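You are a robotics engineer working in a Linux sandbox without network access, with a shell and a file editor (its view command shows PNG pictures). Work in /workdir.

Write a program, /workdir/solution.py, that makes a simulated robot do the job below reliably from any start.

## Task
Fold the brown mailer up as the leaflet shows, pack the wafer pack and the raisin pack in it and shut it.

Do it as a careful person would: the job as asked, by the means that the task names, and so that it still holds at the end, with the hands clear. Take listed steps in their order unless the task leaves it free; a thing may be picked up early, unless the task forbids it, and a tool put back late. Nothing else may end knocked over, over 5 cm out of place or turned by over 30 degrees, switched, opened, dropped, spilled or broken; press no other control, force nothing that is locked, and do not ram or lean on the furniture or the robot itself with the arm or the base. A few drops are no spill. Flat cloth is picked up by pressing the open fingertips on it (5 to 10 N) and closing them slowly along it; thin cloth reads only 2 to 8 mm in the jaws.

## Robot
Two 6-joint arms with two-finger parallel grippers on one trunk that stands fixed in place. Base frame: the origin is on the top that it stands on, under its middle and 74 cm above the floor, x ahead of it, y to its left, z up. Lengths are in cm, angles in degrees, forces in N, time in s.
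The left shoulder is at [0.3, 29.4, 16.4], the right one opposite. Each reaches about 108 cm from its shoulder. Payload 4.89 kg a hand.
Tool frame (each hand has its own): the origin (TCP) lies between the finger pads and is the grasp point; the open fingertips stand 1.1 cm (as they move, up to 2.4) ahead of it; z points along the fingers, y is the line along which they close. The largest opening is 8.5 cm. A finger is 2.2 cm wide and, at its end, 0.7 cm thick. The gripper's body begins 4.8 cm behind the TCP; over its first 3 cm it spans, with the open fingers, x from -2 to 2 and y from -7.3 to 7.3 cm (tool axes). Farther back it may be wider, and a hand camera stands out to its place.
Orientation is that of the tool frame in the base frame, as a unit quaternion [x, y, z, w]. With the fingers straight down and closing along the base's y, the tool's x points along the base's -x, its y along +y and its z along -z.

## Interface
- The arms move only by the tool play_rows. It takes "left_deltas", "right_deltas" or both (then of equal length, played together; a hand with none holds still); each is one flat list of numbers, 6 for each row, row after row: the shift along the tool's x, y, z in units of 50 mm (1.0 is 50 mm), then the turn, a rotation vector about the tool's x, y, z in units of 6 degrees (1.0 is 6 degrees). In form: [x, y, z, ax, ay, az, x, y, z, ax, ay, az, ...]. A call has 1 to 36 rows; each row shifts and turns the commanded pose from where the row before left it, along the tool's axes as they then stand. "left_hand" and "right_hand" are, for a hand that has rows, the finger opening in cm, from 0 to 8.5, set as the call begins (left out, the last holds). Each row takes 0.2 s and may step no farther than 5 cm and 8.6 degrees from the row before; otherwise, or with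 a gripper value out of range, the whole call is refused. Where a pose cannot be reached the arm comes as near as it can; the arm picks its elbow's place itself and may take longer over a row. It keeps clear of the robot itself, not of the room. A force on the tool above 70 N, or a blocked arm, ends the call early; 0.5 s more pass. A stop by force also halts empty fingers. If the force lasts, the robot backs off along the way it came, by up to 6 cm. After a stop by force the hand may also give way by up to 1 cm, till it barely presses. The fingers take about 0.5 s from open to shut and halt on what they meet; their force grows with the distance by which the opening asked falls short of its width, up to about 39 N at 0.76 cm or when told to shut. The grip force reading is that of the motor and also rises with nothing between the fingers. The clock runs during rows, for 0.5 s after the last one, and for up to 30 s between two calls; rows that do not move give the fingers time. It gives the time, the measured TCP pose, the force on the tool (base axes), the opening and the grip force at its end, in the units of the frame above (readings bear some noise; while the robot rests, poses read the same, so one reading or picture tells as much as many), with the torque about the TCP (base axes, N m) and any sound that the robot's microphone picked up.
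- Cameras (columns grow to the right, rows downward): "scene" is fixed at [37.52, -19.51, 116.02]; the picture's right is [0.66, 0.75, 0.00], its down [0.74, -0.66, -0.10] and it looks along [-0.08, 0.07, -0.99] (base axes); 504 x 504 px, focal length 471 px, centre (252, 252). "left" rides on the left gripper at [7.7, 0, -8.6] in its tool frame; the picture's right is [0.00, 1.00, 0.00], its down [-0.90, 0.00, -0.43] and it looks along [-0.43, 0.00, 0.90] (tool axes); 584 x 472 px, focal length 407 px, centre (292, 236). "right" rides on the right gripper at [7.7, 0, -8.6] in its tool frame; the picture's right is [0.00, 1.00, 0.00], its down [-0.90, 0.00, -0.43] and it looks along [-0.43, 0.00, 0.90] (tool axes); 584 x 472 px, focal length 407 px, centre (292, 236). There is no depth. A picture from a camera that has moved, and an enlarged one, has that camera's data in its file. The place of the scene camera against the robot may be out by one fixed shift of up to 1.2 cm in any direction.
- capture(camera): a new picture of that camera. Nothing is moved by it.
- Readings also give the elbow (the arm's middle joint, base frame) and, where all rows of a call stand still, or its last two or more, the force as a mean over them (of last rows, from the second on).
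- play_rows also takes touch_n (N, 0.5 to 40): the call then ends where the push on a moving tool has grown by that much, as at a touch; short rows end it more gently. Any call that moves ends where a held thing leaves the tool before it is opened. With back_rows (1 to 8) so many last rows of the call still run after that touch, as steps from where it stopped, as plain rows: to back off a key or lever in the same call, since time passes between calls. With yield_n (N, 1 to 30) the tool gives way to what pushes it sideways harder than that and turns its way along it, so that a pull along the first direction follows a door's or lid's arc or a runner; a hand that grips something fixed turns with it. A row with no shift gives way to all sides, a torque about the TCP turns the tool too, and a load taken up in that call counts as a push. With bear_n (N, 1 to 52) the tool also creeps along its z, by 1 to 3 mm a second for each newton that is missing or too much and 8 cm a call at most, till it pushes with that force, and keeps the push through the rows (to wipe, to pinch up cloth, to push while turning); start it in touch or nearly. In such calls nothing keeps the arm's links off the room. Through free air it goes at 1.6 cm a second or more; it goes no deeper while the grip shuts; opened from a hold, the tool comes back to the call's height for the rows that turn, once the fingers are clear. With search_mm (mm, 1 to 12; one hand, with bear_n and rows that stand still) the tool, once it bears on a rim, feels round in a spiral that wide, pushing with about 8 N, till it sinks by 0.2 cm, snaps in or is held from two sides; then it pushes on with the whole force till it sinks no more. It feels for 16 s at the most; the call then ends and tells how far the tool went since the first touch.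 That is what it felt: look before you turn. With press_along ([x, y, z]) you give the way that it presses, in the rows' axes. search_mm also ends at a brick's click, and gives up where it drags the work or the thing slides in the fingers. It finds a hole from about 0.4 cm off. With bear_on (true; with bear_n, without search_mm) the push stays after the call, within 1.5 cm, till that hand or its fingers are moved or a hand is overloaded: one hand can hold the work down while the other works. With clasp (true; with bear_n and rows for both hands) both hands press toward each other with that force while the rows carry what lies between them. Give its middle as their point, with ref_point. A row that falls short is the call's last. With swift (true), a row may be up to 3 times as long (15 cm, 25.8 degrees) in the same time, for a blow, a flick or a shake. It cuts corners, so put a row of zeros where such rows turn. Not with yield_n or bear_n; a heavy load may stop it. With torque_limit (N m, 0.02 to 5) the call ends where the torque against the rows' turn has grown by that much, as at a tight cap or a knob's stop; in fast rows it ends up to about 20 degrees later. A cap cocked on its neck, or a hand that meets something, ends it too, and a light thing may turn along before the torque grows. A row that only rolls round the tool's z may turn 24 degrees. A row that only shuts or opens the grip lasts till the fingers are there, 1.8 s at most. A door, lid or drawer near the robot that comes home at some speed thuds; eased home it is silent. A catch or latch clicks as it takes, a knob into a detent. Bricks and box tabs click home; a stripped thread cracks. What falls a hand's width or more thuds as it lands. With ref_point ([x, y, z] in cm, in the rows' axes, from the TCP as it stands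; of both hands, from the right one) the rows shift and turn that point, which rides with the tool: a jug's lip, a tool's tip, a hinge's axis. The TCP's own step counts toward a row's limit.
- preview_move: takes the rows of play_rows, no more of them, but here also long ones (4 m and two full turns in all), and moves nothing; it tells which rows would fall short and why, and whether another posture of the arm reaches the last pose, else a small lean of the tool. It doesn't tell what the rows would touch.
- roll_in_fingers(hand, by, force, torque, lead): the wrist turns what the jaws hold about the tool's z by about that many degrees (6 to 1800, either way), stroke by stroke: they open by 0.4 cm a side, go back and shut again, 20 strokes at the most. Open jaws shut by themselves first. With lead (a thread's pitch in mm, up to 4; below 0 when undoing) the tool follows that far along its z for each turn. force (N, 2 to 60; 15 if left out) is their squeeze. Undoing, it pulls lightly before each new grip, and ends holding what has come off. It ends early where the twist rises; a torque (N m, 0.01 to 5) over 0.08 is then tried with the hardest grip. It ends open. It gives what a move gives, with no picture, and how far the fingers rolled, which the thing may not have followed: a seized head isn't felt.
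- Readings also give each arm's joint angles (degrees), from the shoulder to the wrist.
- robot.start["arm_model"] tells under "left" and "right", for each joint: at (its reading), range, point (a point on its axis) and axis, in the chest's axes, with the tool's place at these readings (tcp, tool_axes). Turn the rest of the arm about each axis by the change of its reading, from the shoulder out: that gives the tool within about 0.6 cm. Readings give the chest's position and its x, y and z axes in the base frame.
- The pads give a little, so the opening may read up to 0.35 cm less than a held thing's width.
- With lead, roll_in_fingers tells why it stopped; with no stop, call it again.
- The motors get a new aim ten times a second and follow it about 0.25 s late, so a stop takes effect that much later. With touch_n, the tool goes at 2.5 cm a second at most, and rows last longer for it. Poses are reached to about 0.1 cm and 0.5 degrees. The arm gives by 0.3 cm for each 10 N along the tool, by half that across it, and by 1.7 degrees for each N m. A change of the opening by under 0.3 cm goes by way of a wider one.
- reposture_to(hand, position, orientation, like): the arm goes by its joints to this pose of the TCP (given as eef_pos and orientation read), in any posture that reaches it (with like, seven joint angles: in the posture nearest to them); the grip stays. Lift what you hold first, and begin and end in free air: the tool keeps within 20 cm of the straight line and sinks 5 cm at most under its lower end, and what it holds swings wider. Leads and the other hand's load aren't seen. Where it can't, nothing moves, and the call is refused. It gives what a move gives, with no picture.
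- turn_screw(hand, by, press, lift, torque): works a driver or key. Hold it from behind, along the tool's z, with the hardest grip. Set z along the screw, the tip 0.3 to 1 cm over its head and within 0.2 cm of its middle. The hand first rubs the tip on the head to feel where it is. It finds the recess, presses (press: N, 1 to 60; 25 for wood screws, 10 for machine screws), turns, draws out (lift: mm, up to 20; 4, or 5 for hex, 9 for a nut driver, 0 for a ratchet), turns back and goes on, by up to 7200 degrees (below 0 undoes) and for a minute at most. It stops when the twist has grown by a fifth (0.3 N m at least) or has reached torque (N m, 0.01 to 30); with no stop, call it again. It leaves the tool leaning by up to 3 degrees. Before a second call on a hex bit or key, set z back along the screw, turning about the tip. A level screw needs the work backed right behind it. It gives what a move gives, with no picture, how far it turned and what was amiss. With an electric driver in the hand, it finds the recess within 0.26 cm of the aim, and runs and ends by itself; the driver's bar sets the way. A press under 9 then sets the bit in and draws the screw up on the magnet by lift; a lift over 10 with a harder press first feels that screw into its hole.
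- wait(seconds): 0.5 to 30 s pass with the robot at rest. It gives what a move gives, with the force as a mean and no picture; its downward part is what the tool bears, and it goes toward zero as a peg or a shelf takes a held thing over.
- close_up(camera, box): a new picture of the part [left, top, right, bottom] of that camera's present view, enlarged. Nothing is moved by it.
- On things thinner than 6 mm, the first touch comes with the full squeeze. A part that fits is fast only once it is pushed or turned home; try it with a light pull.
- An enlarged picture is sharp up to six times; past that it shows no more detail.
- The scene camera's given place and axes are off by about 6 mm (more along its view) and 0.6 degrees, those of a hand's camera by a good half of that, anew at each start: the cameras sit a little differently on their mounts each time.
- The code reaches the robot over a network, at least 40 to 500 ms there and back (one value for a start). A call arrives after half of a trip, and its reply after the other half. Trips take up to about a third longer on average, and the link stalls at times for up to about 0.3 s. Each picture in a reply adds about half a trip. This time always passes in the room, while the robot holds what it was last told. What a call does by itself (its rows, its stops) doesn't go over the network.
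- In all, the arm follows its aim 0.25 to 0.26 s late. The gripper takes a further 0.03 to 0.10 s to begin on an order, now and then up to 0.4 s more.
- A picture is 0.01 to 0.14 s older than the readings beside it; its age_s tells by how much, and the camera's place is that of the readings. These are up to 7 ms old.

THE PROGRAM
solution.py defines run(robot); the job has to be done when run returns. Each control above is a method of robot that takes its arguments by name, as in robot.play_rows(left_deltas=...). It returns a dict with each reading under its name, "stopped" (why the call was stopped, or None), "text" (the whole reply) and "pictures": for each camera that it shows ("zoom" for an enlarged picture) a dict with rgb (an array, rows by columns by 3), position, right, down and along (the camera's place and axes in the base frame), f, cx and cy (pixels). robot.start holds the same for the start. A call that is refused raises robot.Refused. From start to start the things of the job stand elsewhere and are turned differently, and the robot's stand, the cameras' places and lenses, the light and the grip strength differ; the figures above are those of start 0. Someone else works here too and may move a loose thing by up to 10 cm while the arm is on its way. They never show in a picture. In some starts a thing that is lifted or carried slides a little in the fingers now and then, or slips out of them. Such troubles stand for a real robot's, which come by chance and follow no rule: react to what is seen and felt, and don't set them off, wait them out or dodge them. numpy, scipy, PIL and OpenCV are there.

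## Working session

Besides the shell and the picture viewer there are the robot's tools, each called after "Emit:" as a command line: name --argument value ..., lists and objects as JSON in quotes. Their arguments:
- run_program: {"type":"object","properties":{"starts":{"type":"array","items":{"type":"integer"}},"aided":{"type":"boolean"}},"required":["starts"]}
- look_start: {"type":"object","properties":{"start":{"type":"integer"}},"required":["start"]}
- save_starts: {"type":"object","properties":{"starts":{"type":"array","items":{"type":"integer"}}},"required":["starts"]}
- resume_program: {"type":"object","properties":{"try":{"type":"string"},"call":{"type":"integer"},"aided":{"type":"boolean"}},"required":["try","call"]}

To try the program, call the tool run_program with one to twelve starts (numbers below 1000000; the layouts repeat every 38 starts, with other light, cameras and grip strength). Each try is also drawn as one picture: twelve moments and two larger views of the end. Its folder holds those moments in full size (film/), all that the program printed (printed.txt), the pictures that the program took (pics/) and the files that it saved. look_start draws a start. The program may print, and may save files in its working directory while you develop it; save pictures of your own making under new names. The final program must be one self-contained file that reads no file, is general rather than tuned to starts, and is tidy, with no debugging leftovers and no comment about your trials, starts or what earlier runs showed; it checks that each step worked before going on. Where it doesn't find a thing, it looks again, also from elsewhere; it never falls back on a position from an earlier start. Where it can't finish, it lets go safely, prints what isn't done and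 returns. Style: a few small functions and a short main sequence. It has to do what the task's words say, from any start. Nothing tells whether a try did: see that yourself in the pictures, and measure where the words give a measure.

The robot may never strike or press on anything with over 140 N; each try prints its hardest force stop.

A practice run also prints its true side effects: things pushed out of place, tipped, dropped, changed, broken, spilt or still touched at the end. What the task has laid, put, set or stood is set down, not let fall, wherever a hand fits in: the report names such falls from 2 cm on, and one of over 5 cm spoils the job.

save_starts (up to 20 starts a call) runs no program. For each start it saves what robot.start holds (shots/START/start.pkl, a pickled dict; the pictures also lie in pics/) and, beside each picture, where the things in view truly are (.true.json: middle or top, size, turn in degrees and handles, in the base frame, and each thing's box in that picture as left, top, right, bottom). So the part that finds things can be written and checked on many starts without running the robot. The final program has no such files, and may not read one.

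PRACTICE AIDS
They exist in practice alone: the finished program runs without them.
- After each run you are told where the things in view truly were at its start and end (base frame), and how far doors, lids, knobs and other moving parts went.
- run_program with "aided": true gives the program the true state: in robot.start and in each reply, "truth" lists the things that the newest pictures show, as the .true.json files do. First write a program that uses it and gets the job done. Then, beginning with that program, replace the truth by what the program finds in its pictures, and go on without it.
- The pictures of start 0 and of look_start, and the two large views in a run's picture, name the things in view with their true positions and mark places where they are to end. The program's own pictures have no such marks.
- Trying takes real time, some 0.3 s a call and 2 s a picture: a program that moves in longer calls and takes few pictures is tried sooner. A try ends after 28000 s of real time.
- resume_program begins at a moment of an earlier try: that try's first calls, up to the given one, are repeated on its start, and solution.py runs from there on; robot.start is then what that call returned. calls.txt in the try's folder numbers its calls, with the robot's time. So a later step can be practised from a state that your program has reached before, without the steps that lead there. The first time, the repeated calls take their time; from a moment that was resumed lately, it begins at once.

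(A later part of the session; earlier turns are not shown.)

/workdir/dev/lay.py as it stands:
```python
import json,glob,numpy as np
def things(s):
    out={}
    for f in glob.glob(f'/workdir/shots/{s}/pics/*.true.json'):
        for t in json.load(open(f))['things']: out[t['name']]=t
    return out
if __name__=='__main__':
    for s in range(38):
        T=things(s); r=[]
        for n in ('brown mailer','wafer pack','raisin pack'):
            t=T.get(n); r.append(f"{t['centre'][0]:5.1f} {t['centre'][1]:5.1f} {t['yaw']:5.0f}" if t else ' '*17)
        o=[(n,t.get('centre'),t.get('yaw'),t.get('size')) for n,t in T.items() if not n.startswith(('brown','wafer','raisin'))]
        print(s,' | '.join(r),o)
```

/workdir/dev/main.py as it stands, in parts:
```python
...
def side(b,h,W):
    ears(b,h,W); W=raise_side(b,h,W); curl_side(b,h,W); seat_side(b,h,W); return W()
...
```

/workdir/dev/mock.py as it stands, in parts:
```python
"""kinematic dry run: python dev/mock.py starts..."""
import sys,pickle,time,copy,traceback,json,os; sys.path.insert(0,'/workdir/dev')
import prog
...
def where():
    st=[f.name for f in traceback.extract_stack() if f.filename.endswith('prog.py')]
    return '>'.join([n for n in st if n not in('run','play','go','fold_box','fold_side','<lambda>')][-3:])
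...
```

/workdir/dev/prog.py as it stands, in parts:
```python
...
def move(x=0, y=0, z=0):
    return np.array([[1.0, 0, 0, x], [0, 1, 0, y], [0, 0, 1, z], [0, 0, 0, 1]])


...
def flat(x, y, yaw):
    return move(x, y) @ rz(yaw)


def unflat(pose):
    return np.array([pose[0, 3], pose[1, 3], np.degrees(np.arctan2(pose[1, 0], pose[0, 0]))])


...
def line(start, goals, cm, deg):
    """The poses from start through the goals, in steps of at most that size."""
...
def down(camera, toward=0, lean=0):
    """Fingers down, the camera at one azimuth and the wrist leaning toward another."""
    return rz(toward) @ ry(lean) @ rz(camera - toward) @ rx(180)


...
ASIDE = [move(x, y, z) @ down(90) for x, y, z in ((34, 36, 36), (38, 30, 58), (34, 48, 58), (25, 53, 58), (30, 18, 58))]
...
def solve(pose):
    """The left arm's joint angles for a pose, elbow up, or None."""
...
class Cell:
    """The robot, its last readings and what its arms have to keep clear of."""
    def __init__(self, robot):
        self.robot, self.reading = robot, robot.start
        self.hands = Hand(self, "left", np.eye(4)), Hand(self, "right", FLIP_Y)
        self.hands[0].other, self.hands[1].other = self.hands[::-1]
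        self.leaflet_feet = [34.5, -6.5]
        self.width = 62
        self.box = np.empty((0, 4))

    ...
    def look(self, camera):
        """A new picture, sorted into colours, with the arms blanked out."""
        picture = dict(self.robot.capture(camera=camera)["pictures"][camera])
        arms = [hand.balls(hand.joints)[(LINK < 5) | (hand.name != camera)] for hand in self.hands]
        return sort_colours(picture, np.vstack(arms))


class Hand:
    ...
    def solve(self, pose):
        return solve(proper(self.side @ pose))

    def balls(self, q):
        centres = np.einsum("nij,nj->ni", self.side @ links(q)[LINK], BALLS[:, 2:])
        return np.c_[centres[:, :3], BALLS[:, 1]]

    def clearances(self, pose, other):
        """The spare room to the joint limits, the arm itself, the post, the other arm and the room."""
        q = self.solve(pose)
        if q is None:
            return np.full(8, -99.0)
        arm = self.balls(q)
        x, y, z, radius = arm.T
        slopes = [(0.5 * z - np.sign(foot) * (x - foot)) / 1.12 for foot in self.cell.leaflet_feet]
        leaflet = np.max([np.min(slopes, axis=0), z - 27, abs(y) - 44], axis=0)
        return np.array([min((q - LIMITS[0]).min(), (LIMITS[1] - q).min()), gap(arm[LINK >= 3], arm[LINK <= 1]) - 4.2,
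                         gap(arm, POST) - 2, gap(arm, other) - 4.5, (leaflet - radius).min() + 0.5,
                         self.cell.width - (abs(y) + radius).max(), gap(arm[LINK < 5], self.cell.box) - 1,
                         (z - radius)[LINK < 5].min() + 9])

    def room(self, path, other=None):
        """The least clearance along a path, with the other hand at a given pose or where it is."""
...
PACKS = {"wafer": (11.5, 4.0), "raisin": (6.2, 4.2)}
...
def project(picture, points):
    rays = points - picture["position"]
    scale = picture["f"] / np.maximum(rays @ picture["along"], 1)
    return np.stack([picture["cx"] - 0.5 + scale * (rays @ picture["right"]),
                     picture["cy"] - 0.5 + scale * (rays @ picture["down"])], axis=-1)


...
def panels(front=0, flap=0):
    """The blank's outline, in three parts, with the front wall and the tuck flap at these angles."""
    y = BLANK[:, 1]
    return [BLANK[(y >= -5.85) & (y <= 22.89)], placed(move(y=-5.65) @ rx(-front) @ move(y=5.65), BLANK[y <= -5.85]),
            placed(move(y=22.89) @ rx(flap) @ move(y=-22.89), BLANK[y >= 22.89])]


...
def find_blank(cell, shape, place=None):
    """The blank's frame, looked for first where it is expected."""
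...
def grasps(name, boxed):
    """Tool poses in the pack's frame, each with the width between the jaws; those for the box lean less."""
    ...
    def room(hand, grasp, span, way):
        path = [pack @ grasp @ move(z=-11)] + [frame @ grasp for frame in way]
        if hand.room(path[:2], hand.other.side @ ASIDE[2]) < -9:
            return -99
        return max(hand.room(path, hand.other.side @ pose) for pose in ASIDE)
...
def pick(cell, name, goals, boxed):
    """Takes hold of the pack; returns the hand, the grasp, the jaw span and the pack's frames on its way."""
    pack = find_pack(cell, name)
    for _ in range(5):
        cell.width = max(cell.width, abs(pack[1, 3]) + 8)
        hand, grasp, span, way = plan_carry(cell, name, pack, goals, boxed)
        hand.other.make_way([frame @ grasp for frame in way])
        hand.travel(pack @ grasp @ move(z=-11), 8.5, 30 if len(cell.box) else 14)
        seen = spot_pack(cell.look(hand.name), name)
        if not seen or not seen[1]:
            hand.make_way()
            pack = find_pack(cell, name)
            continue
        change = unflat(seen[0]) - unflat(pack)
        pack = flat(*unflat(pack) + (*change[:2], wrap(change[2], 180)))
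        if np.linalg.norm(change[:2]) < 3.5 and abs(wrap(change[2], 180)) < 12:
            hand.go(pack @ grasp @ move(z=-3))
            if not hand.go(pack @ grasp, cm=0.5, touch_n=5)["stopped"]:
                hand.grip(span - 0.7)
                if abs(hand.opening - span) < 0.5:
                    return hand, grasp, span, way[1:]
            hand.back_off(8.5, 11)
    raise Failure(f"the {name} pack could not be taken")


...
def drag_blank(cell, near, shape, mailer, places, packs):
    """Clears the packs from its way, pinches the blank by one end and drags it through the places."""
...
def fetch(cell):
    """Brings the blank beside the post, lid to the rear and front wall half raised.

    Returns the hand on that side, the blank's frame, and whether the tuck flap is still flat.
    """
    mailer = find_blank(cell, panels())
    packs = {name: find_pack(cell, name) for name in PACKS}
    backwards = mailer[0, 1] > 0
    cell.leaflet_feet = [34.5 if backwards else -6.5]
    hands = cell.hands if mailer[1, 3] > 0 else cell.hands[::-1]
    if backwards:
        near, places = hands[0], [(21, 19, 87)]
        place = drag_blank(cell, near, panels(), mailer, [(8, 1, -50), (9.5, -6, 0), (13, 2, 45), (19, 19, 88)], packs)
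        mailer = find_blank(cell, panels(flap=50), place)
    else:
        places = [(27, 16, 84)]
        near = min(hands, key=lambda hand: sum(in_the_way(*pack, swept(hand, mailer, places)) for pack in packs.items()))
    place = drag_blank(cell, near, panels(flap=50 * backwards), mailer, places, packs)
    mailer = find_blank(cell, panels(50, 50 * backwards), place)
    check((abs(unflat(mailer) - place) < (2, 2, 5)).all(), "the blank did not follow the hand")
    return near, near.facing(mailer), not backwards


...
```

View /tmp/a.png

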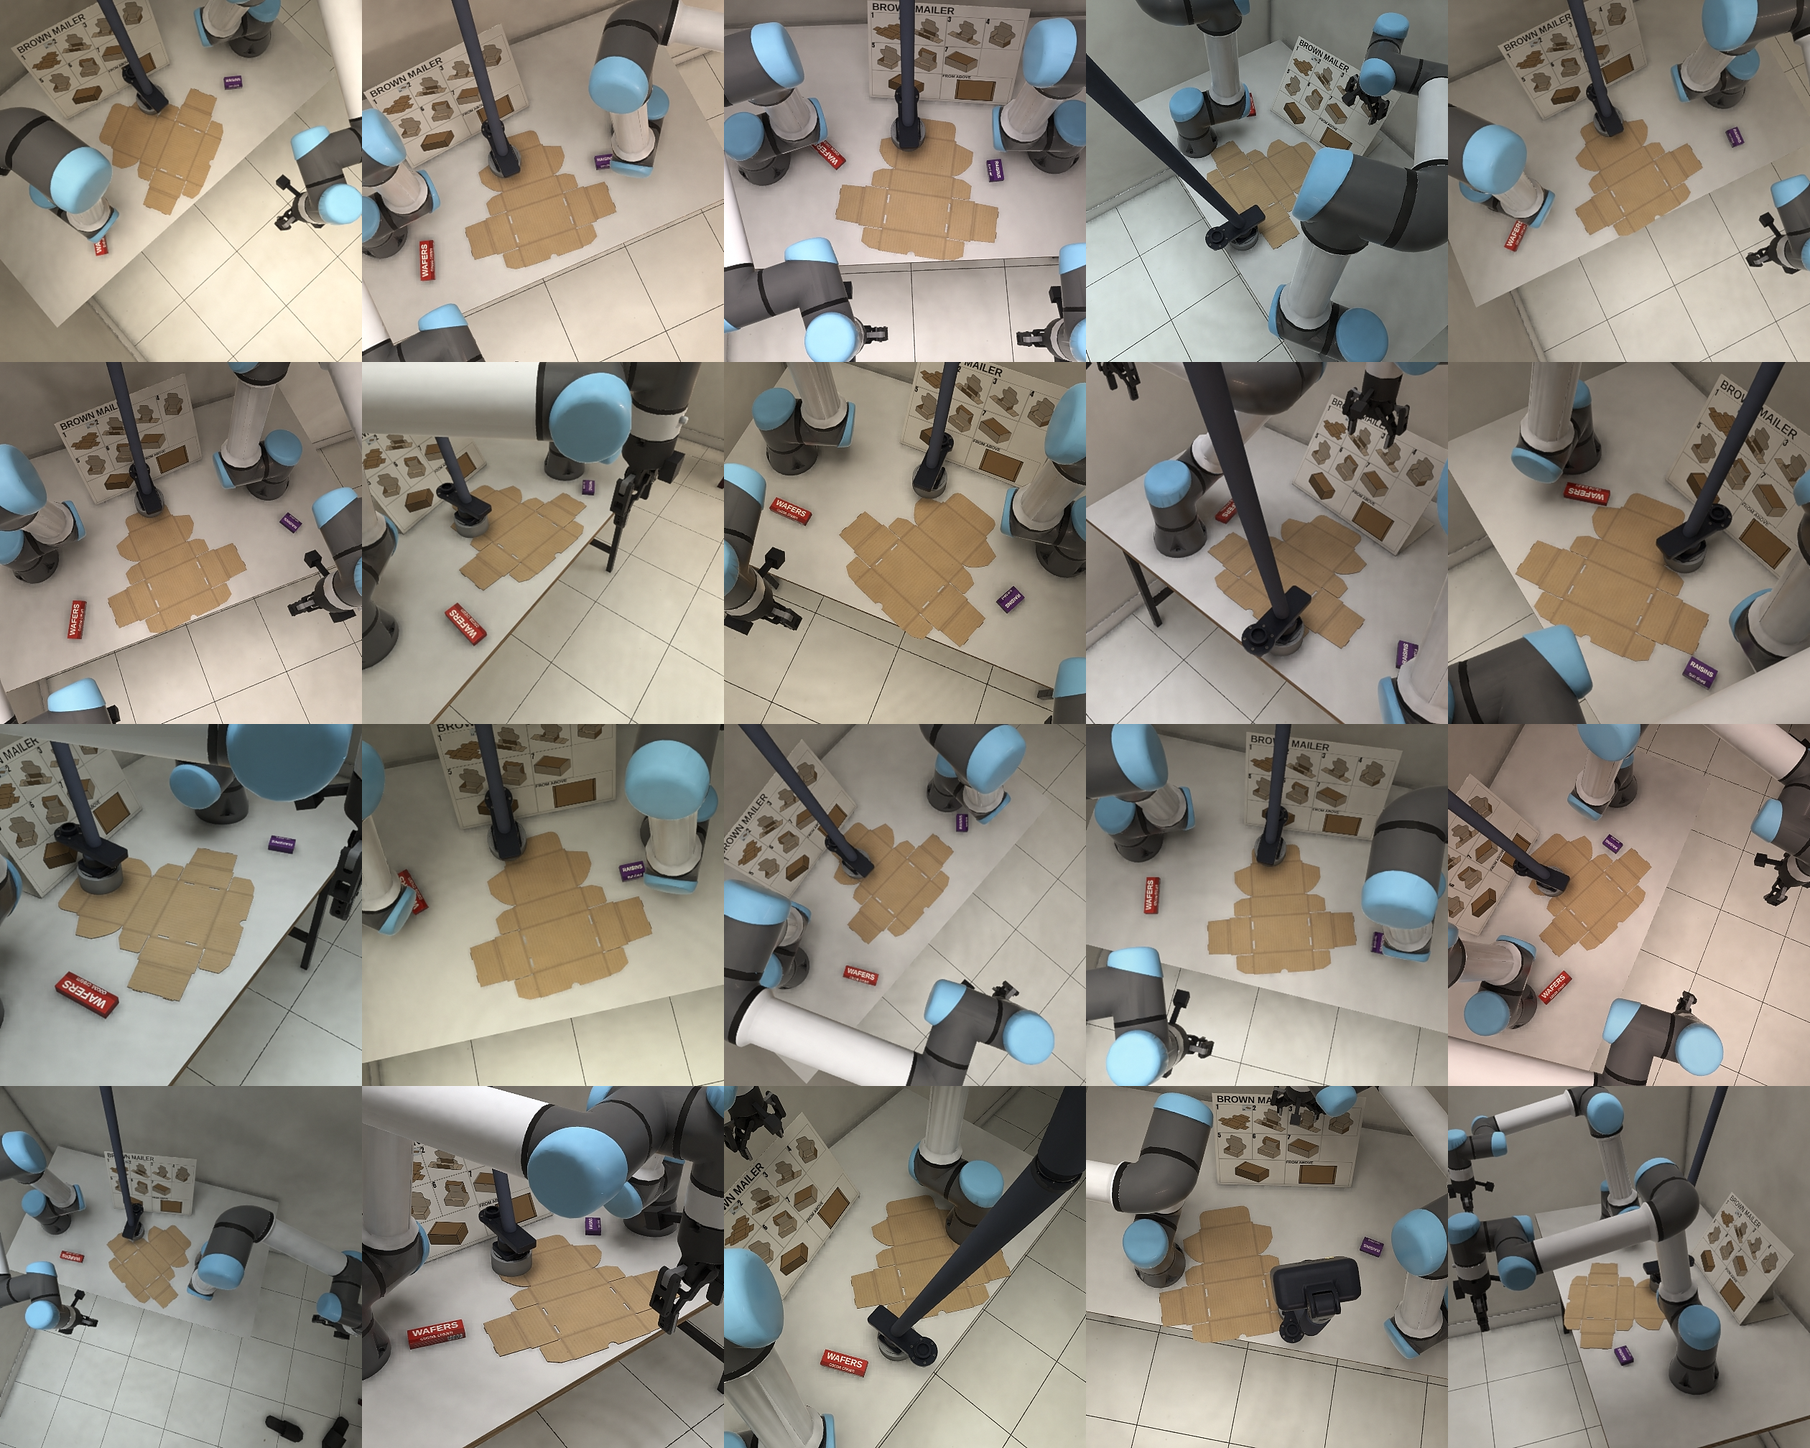

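View /tmp/b.png

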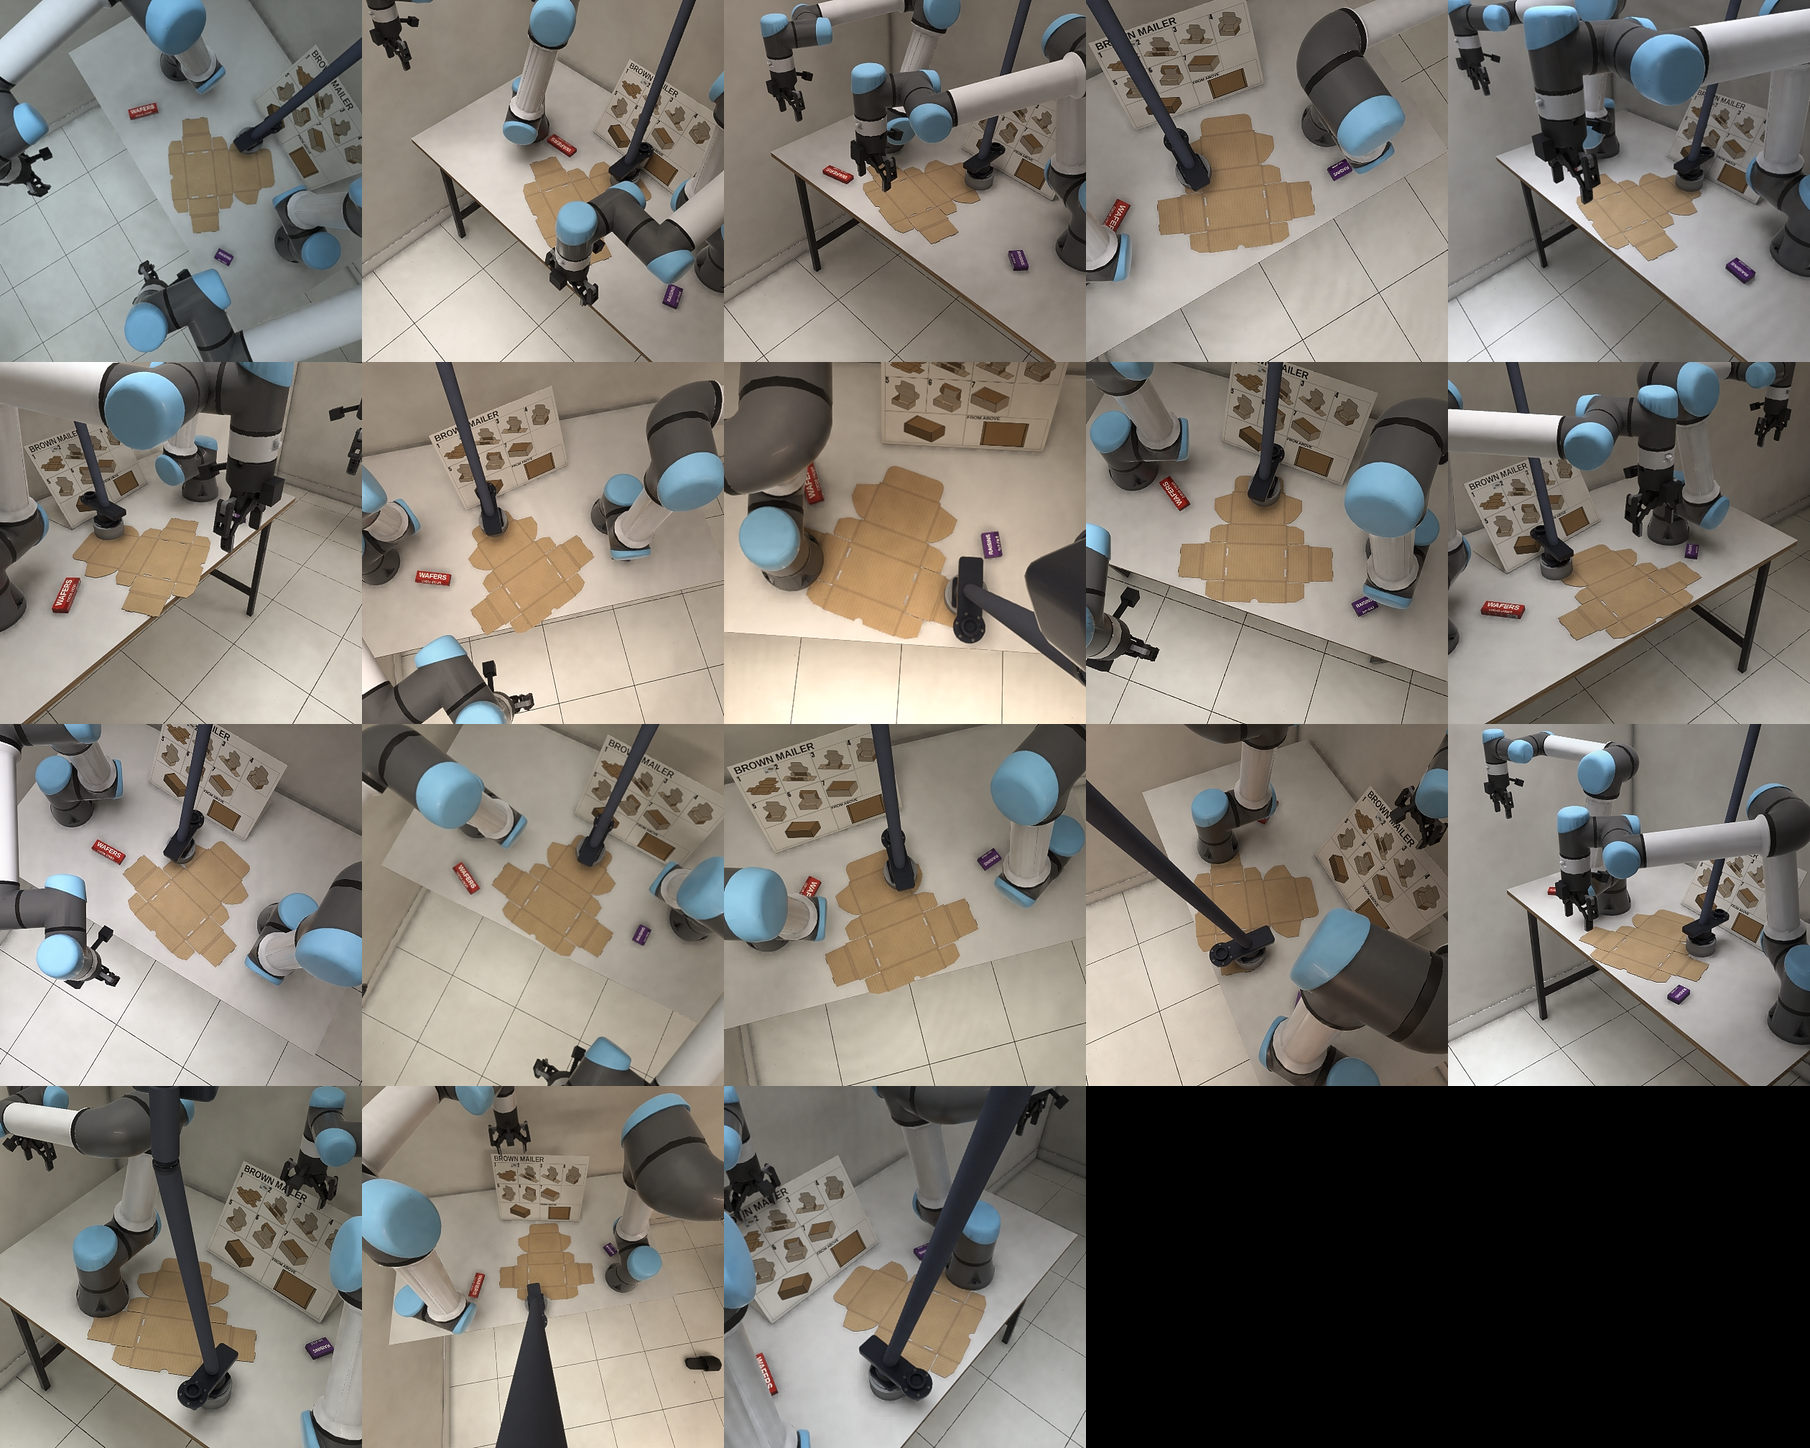

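```bash
cd /workdir; cat > /tmp/floor.py <<'E'
import sys,pickle; sys.path.insert(0,'/workdir/dev')
from prog import *
Z=float(sys.argv[1]); ims=[]
K=1.3
for s in sys.argv[2:]:
    d=pickle.load(open(f'/workdir/shots/{s}/start.pkl','rb'))
    ys=np.arange(140,-140,-1/K); xs=np.arange(130,-90,-1/K)
    G=np.stack([*np.meshgrid(xs,ys,indexing='ij'),np.full((len(xs),len(ys)),Z)],-1)
    im=np.zeros((len(xs),len(ys),3),np.uint8)
    for c in ('scene','left','right'):
        p=d['pictures'][c]; p={k:np.array(v) for k,v in p.items()}
        uv=project(p,G).astype(np.float32); ok=(uv[...,0]>0)&(uv[...,0]<p['rgb'].shape[1]-1)&(uv[...,1]>0)&(uv[...,1]<p['rgb'].shape[0]*(1 if c=='scene' else 0.7)-1)&((G-p['position'])@p['along']>1)
        r=cv2.remap(p['rgb'],uv,None,cv2.INTER_LINEAR); im[ok]=r[ok]
    im=im[...,::-1].copy()
    for y in (-70,70): cv2.line(im,(int((140-y)*K),0),(int((140-y)*K),im.shape[0]),(0,0,255),1)
    cv2.putText(im,s,(4,16),0,0.6,(0,255,0),2); ims.append(im)
while len(ims)%5: ims.append(ims[0]*0)
cv2.imwrite('/tmp/a.png',np.vstack([np.hstack(ims[i:i+5]) for i in range(0,len(ims),5)]))
E
python /tmp/floor.py -74 $(seq 0 19); cp /tmp/a.png /tmp/b.png; python /tmp/floor.py -74 $(seq 20 37)
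```

```text
(no output)
```

View /tmp/b.png

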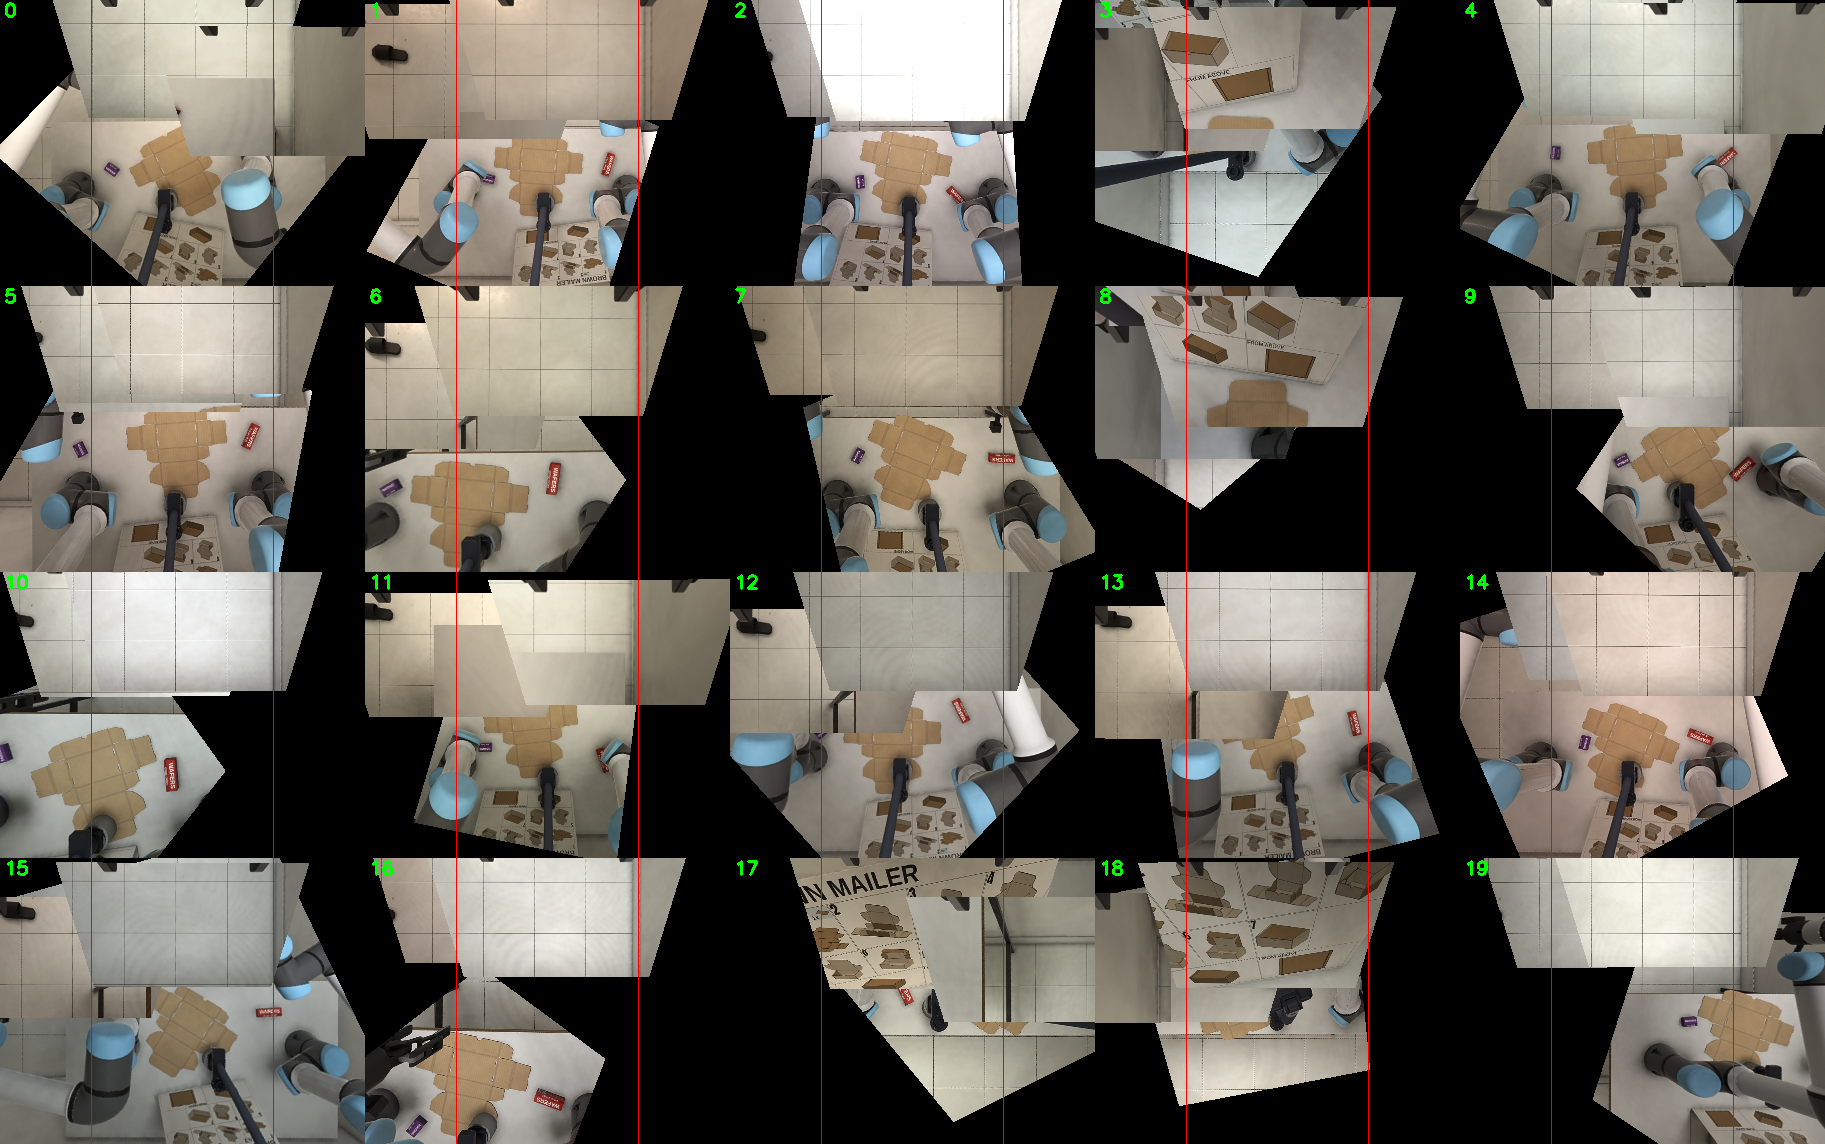

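View /tmp/a.png

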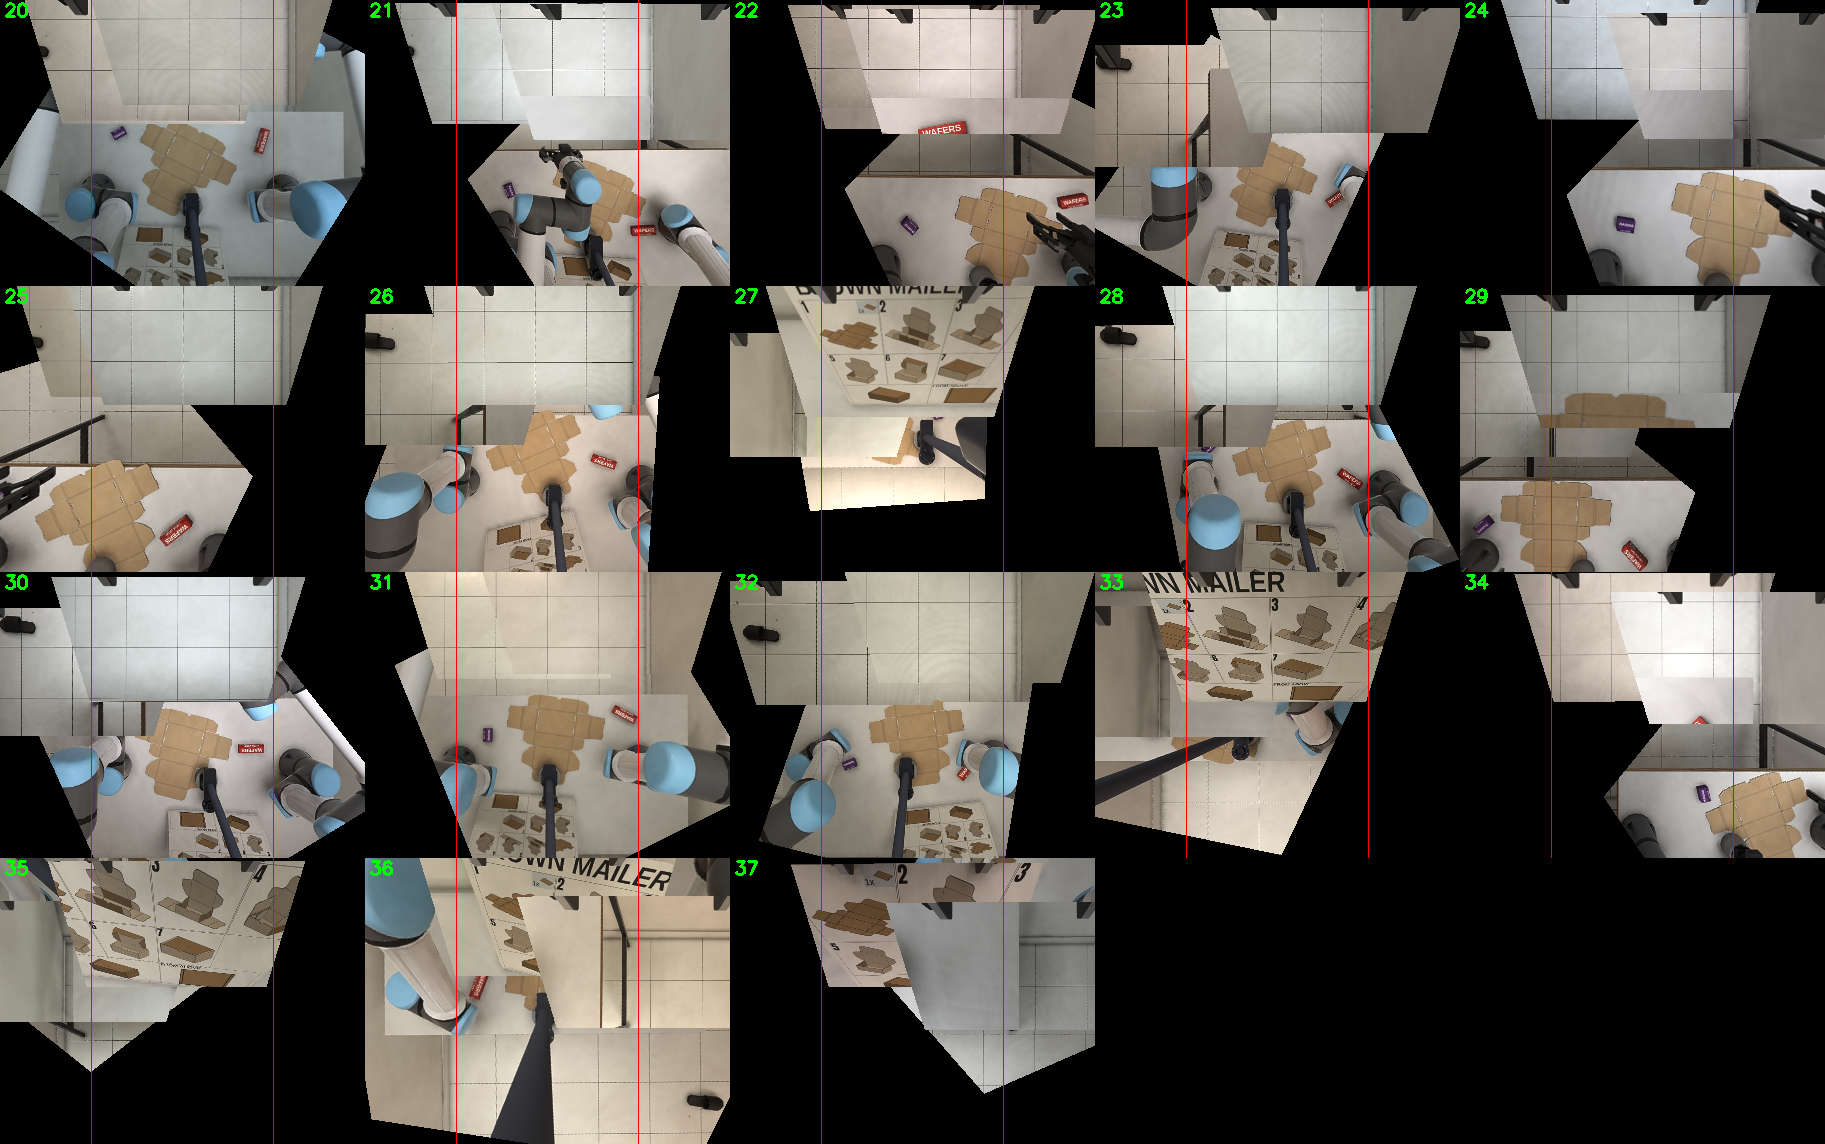

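```bash
cd /workdir; python - <<'E'
import re
p='dev/prog.py'; s=open(p).read()
s=s.replace("        self.width = 62\n","        self.widths = [62, 62]\n")
s=s.replace("self.cell.width - (abs(y) + radius).max(),","(np.where(y > 0, *self.cell.widths) - abs(y) - radius).min(),")
s=s.replace("        cell.width = max(cell.width, abs(pack[1, 3]) + 8)\n","        cell.widths = np.maximum(cell.widths, np.array([1, -1]) * pack[1, 3] + 8)\n")
a=s.index("    backwards = mailer[0, 1] > 0"); b=s.index("    place = drag_blank(cell, near, panels(flap=50 * backwards)")
s=s[:a]+'''    backwards = int(mailer[0, 1] > 0)
    # The table stands in a corner: the leaflet is beyond the lid, and the room is open at the blank's +X.
    near = cell.hands[backwards]
    cell.leaflet_feet, cell.widths[backwards] = [34.5 if backwards else -6.5], 95
    if backwards:
        place = drag_blank(cell, near, panels(), mailer, [(8, 1, -50), (9.5, -6, 0), (13, 2, 45), (19, 19, 88)], packs)
        mailer = find_blank(cell, panels(flap=50), place)
    places = [(21, 19, 87) if backwards else (27, 16, 84)]
'''+s[b:]
open(p,'w').write(s)
E
timeout 550 python dev/mock.py 5 0 1 2 4 6 7 9 10 11 12
```

```text
5 FAIL no way to take the raisin pack @pack_box>put_in>pick>pick>plan_carry>best>chk 614s 230 calls cpu 13 wP:r15 rP:l42 drag l wB:r15 | raise_back_wall>travel:l:leaf=-1.1 raise_back_wall:l:leaf=-1.0 raise_back_wall>take:l:leaf=-0.6 raise_back_wall>overbend:l:other=-2.0 raise_front_wall>travel:l:leaf=-0.9 fold_tuck_flap>travel:r:wall=-2.2 pack_box>push_back:r:box=-0.4
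0 FAIL no way to take the raisin pack @pack_box>put_in>pick>pick>plan_carry>best>chk 610s 221 calls cpu 15 rP:r42 drag l wB:r12 | raise_back_wall>travel:l:leaf=-1.1 raise_back_wall:l:leaf=-1.0 raise_back_wall>take:l:leaf=-0.6 raise_back_wall>overbend:l:other=-2.0 raise_front_wall>travel:l:leaf=-0.9 fold_tuck_flap>travel:r:wall=-2.2 pack_box>push_back:r:box=-0.4
1 FAIL no way to take the wafer pack @fetch>drag>drag_blank>park>pick>pick>plan_carry>best>chk 23s 10 calls cpu 3  | 
2 FAIL no way to take the raisin pack @fetch>drag>drag_blank>park>pick>pick>plan_carry>best>chk 43s 20 calls cpu 15 wP:r42 | 
4 FAIL no way to take the wafer pack @pack_box>put_in>pick>pick>plan_carry>best>chk 547s 200 calls cpu 7 rP:l30 drag l | raise_back_wall>travel:l:leaf=-1.1 raise_back_wall:l:leaf=-1.0 raise_back_wall>take:l:leaf=-0.6 raise_back_wall>overbend:l:other=-2.0 raise_front_wall>travel:l:leaf=-0.9 fold_tuck_flap>travel:r:wall=-2.2
6 FAIL no way to take the raisin pack @pack_box>put_in>pick>pick>plan_carry>best>chk 610s 228 calls cpu 9 wP:r30 rP:l42 drag l wB:r15 | raise_back_wall>travel:l:leaf=-1.1 raise_back_wall:l:leaf=-1.0 raise_back_wall>take:l:leaf=-0.6 raise_back_wall>overbend:l:other=-2.0 raise_front_wall>travel:l:leaf=-0.9 fold_tuck_flap>travel:r:wall=-2.2 pack_box>push_back:r:box=-0.4
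7 FAIL no way to take the raisin pack @pack_box>put_in>pick>pick>plan_carry>best>chk 611s 228 calls cpu 10 wP:r30 rP:l30 drag l wB:r15 | raise_back_wall>travel:l:leaf=-1.1 raise_back_wall:l:leaf=-1.0 raise_back_wall>take:l:leaf=-0.6 raise_back_wall>overbend:l:other=-2.0 raise_front_wall>travel:l:leaf=-0.9 fold_tuck_flap>travel:r:wall=-2.2 pack_box>push_back:r:box=-0.4
9 FAIL no way to take the wafer pack @fetch>drag>drag_blank>park>pick>pick>plan_carry>best>chk 23s 10 calls cpu 3  | 
10 FAIL no way to take the raisin pack @pack_box>put_in>pick>pick>plan_carry>best>chk 608s 228 calls cpu 10 wP:r30 rP:l30 drag l wB:r15 | raise_back_wall>travel:l:leaf=-1.1 raise_back_wall:l:leaf=-1.0 raise_back_wall>take:l:leaf=-0.6 raise_back_wall>overbend:l:other=-2.0 raise_front_wall>travel:l:leaf=-0.9 fold_tuck_flap>travel:r:wall=-2.2 pack_box>push_back:r:box=-0.4
11 FAIL no way to take the wafer pack @pack_box>put_in>pick>pick>plan_carry>best>chk 556s 202 calls cpu 8 rP:l30 drag l | raise_back_wall>travel:l:leaf=-1.1 raise_back_wall:l:leaf=-1.0 raise_back_wall>take:l:leaf=-0.6 raise_back_wall>overbend:l:other=-2.0 raise_front_wall>travel:l:leaf=-0.9 fold_tuck_flap>travel:r:wall=-2.2
12 FAIL no way to take the raisin pack @pack_box>put_in>pick>pick>plan_carry>best>chk 609s 228 calls cpu 10 wP:r15 rP:l42 drag l wB:r15 | raise_back_wall>travel:l:leaf=-1.1 raise_back_wall:l:leaf=-1.0 raise_back_wall>take:l:leaf=-0.6 raise_back_wall>overbend:l:other=-2.0 raise_front_wall>travel:l:leaf=-0.9 fold_tuck_flap>travel:r:wall=-2.2 pack_box>push_back:r:box=-0.4
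```

```bash
cd /workdir; cat > /tmp/pk.py <<'E'
import sys,pickle; sys.path.insert(0,'/workdir/dev')
from prog import *
from lay import things
np.set_printoptions(precision=1,suppress=True,linewidth=160)
class R: start=pickle.load(open('/workdir/shots/5/start.pkl','rb'))
cell=Cell(R)
AS=ASIDE+[move(*p)@down(90) for p in ((18,12,62),(22,20,70),(45,42,50),(45,20,60))]
print([cell.hands[0].solve(a) for a in AS])
for n in range(38):
    T=things(n); back=int(T['brown mailer']['yaw']<0); cell.leaflet_feet=[34.5 if back else -6.5]
    for name in PACKS:
        if name+' pack' not in T: continue
        t=T[name+' pack']; P=flat(*t['centre'][:2],t['yaw']); out=[]
        cell.widths=[62,62]; cell.widths[back]=95; cell.widths=np.maximum(cell.widths,np.array([1,-1])*P[1,3]+8)
        for h in cell.hands:
            res=[]
            for g,span in grasps(name,False):
                r=[h.room([P@g@move(z=-11),P@g],h.other.side@a) for a in AS]
                res.append((max(r),int(np.argmax(r)),round(np.degrees(np.arccos(-g[2,2]))),g))
            ok=[r for r in res if r[0]>-0.5]; b=max(res,key=lambda r:r[0])
            out.append(f"{h.name[0]}: {len(ok):2d} minlean {min([r[2] for r in ok],default=99):2d} best {b[0]:5.1f} a{b[1]}"+('' if ok or b[0]<-20 else str(np.minimum(*[h.clearances(P@b[3]@move(z=z),h.other.balls(h.other.solve(h.other.side@AS[b[1]]))) for z in (0,-11)]))))
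        print(n,name[0],unflat(P),*out)
E
python /tmp/pk.py
```

```text
[array([ -15.8,  -32.8,  110.9,   78.1,   90. , -105.8]), array([ -2.5, -12.6,  64.3,  51.6,  90. , -92.5]), array([ -40. ,  -19.6,   68.5,   48.9,   90. , -130. ]), array([ -67.7,  -27.8,   71.8,   44. ,   90. , -157.7]), array([ 21.7, -12.9,  64.5,  51.5,  90. , -68.3]), array([ 43.7, -10.8,  55.1,  44.3,  90. , -46.3]), array([ 24.5,  -4.2,  29.6,  25.4,  90. , -65.5]), array([ -20.1,  -12.3,   77.8,   65.5,   90. , -110.1]), array([ 12. ,   3.9,  45.8,  49.6,  90. , -78. ])]
0 w [ 24.1 -45.  150. ] l:  0 minlean 99 best  -3.7 a1[13.4 27.2 -3.7 -1.3 -0.2 11.1 98.   5.4] r:  1 minlean 15 best   1.1 a0
0 r [14.6 26.  54. ] l:  4 minlean 15 best   2.0 a0 r:  9 minlean  0 best   1.3 a4
1 w [ 19.1 -32.2 162. ] l:  3 minlean  0 best   0.5 a4 r:  0 minlean 99 best  -0.7 a0[13.8 -0.7 16.8 36.4  6.7  6.4 98.   5.4]
1 r [12.1 28.7 75. ] l:  1 minlean 30 best   0.5 a0 r:  3 minlean 15 best   0.8 a5
2 w [   4.3  -23.6 -137. ] l:  2 minlean 30 best   0.3 a3 r:  1 minlean 42 best   1.7 a0
2 r [12.  24.4  4. ] l:  4 minlean 15 best   1.1 a0 r:  7 minlean 15 best   0.8 a4
3 w [32.3 46.7 67. ] l:  4 minlean  0 best   0.7 a0 r:  0 minlean 99 best  -0.8 a1[41.5 26.8 -0.8  5.4  1.5 13.5 98.   5.4]
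4 w [ 21.2 -43.3 131. ] l:  0 minlean 99 best  -4.4 a4[16.1 26.4 -4.4 -4.  -0.6 13.2 98.   5.4] r:  0 minlean 99 best  -2.1 a0[ 0.8 -2.1  0.4 19.3  6.7  6.4 98.   5.4]
4 r [23.7 37.1 -5. ] l:  4 minlean 15 best   2.0 a0 r:  8 minlean 15 best   1.2 a0
5 w [ 29.3 -33.9 156. ] l:  6 minlean  0 best   0.7 a1 r:  4 minlean 15 best   2.0 a0
5 r [  23.6   42.6 -154. ] l:  5 minlean 15 best   2.0 a0 r:  2 minlean 30 best   0.8 a0
6 w [ 22.5 -25.5 172. ] l:  8 minlean  0 best   1.5 a0 r:  4 minlean 15 best   2.0 a0
6 r [ 19.5  36.7 -61. ] l:  2 minlean 30 best   2.0 a0 r:  3 minlean 15 best   0.9 a1
7 w [ 23.8 -33.2  87. ] l:  4 minlean 15 best   0.9 a1 r:  2 minlean 30 best   2.0 a0
7 r [ 24.9  32.3 -28. ] l:  5 minlean 15 best   2.0 a0 r:  8 minlean  0 best   1.9 a0
8 w [  23.8   39.  -170. ] l:  2 minlean 15 best   1.9 a0 r:  2 minlean 15 best  -0.5 a1
8 r [ 13.7 -24.8  22. ] l:  7 minlean  0 best   2.0 a5 r:  3 minlean 30 best   2.0 a0
9 w [ 10.4 -27.7 -47. ] l:  0 minlean 99 best  -2.4 a3[64.8 25.   2.2 -2.4 -0.9 30.8 98.   5.4] r:  0 minlean 99 best  -1.1 a0[ 7.6  2.9  2.8 20.9 -1.1  7.4 98.   5.4]
9 r [ 14.4  24.7 116. ] l:  4 minlean 15 best   2.0 a0 r: 11 minlean  0 best   1.0 a3
10 w [  20.3  -25.2 -175. ] l:  6 minlean  0 best   1.6 a1 r:  3 minlean 15 best   2.0 a0
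10 r [  27.8   35.8 -163. ] l:  7 minlean 15 best   2.0 a0 r:  6 minlean 15 best   1.5 a0
11 w [   8.   -26.7 -161. ] l:  2 minlean 15 best   0.6 a5 r:  0 minlean 99 best  -3.0 a0[10.9 -3.  14.8 33.3  6.7 14.  98.   5.4]
11 r [14.5 29.9 90. ] l:  2 minlean 30 best   1.6 a0 r:  6 minlean 15 best   0.8 a4
12 w [ 26.9 -27.5  26. ] l:  8 minlean  0 best   2.0 a0 r:  6 minlean  0 best   2.0 a0
12 r [ 17.8  36.5 130. ] l:  1 minlean 42 best   2.0 a0 r:  3 minlean 15 best   0.9 a4
13 w [  22.8  -32.3 -167. ] l:  5 minlean  0 best   1.5 a0 r:  3 minlean 15 best   2.0 a0
13 r [20.8 39.   1. ] l:  1 minlean 42 best   2.0 a0 r:  3 minlean 30 best   0.5 a1
14 w [ 16.3 -31.7  69. ] l:  4 minlean  0 best   0.7 a4 r:  2 minlean 30 best   2.0 a0
14 r [ 13.4  21.3 166. ] l:  7 minlean 15 best   2.0 a0 r:  9 minlean  0 best   1.4 a3
15 w [ 22.1 -26.5 -86. ] l:  6 minlean  0 best   0.9 a1 r:  4 minlean 15 best   2.0 a0
16 w [ 11.3 -26.   72. ] l:  3 minlean 15 best   0.4 a3 r:  3 minlean 15 best   2.0 a0
16 r [ -0.5  26.5 141. ] l:  0 minlean 99 best  -1.0 a0[17.9  5.5  3.4 20.9 -1.  43.3 98.   5.4] r:  1 minlean 42 best  -0.2 a3
17 w [   6.8   12.9 -156. ] l:  6 minlean 15 best   2.0 a0 r:  4 minlean 15 best   2.0 a5
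18 w [ 25.1  51.  156. ] l:  3 minlean 15 best   2.0 a0 r:  0 minlean 99 best -99.0 a0
18 r [ 22.7 -19.8  79. ] l: 15 minlean  0 best   2.0 a4 r: 11 minlean  0 best   2.0 a0
19 r [ 24.1  29.  -84. ] l:  7 minlean 15 best   2.0 a0 r: 14 minlean  0 best   1.5 a0
20 w [ 28.6 -32.3 163. ] l:  6 minlean  0 best   0.8 a1 r:  3 minlean 15 best   2.0 a0
20 r [ 32.   32.5 119. ] l: 12 minlean  0 best   2.0 a0 r: 13 minlean  0 best   2.0 a0
21 w [  3.9 -26.9 -88. ] l:  0 minlean 99 best  -1.0 a3[59.7 24.3 -1.  -0.9 -0.9 33.6 98.   5.4] r:  1 minlean 30 best  -0.4 a0
21 r [  23.5   37.3 -160. ] l:  5 minlean 15 best   2.0 a0 r:  4 minlean 15 best   1.0 a0
22 w [ 33.2 -38.3 -79. ] l:  6 minlean  0 best   1.0 a0 r:  8 minlean  0 best   2.0 a0
22 r [22.5 30.6 48. ] l:  4 minlean 15 best   2.0 a0 r: 10 minlean  0 best   1.7 a1
23 w [  0.9 -26.5 -56. ] l:  0 minlean 99 best  -1.1 a3[22.  24.8 -0.5 -0.6 -1.1 29.6 98.   5.4] r:  0 minlean 99 best  -1.1 a0[17.8  5.3  3.5 18.5 -1.1 11.6 98.   5.4]
23 r [ 20.6  37.6 -91. ] l:  2 minlean 42 best   2.0 a0 r:  4 minlean 30 best   0.9 a1
24 r [ 23.   33.6 -99. ] l:  5 minlean 15 best   2.0 a0 r:  8 minlean 15 best   1.4 a0
25 w [ 15.3 -26.8 129. ] l:  4 minlean  0 best  -0.2 a5 r:  1 minlean 30 best  -0.4 a0
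25 r [ 28.5  36.5 -52. ] l:  8 minlean 15 best   2.0 a0 r:  4 minlean 15 best   1.9 a0
26 w [ 15.4 -23.7  71. ] l:  6 minlean  0 best   1.1 a3 r:  4 minlean 15 best   2.0 a0
27 w [26.7 40.  22. ] l:  3 minlean 15 best   2.0 a0 r:  0 minlean 99 best  -2.0 a1[36.8 26.7 -2.   4.3  4.3 15.8 98.   5.4]
27 r [13.  -6.1 10. ] l: 14 minlean  0 best   2.0 a0 r: 13 minlean  0 best   2.0 a0
28 w [   9.9  -26.2 -124. ] l:  3 minlean 15 best   0.6 a3 r:  2 minlean 30 best   2.0 a0
28 r [ 24.6  38.6 135. ] l:  5 minlean 15 best   2.0 a0 r:  4 minlean 15 best   1.4 a0
29 w [  7.1 -21.7  42. ] l:  3 minlean 15 best   0.7 a3 r:  2 minlean 30 best   2.0 a0
29 r [ 19.8  40.1 130. ] l:  2 minlean 30 best   2.0 a0 r:  2 minlean 30 best   0.9 a0
30 w [ 13.8 -21.3  91. ] l:  6 minlean  0 best   0.2 a3 r:  4 minlean 15 best   2.0 a0
31 w [ 27.8 -35.1  61. ] l:  6 minlean  0 best   1.8 a0 r:  4 minlean 15 best   2.0 a0
31 r [ 18.7  28.5 177. ] l:  4 minlean 30 best   2.0 a0 r: 12 minlean  0 best   1.3 a1
32 w [ -0.3 -29.1 -40. ] l:  0 minlean 99 best  -2.7 a3[40.4 25.3 -2.7 -2.2 -1.1 27.9 98.   5.4] r:  0 minlean 99 best  -2.1 a0[14.   3.5  7.4 26.5 -2.1  6.5 98.   5.4]
32 r [  2.2  27.4 -69. ] l:  1 minlean 42 best   0.5 a0 r:  0 minlean 99 best  -2.1 a2[64.1 25.3 -2.1 -0.6 -1.1 14.  98.   5.4]
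33 w [29.2 49.3 37. ] l:  2 minlean 15 best  -0.2 a0 r:  0 minlean 99 best  -4.7 a0[24.9 27.1 -4.7 -3.6  4.9  7.9 98.   5.4]
33 r [  7.9 -20.4  50. ] l:  9 minlean  0 best   2.0 a3 r:  7 minlean 15 best   2.0 a0
34 w [ 15.7 -62.7 -44. ] l:  0 minlean 99 best -99.0 a0 r:  0 minlean 99 best  -2.2 a0[ 0.5 -2.2 10.  28.   6.7  2.7 98.   5.4]
34 r [23.  13.1 12. ] l: 17 minlean  0 best   2.0 a0 r: 17 minlean  0 best   2.0 a0
35 w [ 23.8  54.4 173. ] l:  3 minlean 15 best   1.8 a0 r:  0 minlean 99 best -99.0 a0
35 r [ 27.4 -16.  150. ] l: 17 minlean  0 best   2.0 a0 r: 16 minlean  0 best   2.0 a0
36 w [ 13.1  26.3 158. ] l:  1 minlean 42 best   1.7 a0 r:  4 minlean  0 best   2.0 a5
36 r [ 20.6 -40.7  24. ] l:  1 minlean 30 best   1.1 a1 r:  2 minlean 30 best   0.8 a0
37 w [ 23.9  19.9 163. ] l:  3 minlean  0 best   2.0 a0 r:  8 minlean  0 best   2.0 a4
37 r [ 21.  -39.1  71. ] l:  2 minlean 30 best   1.8 a1 r:  2 minlean 42 best   2.0 a0
```

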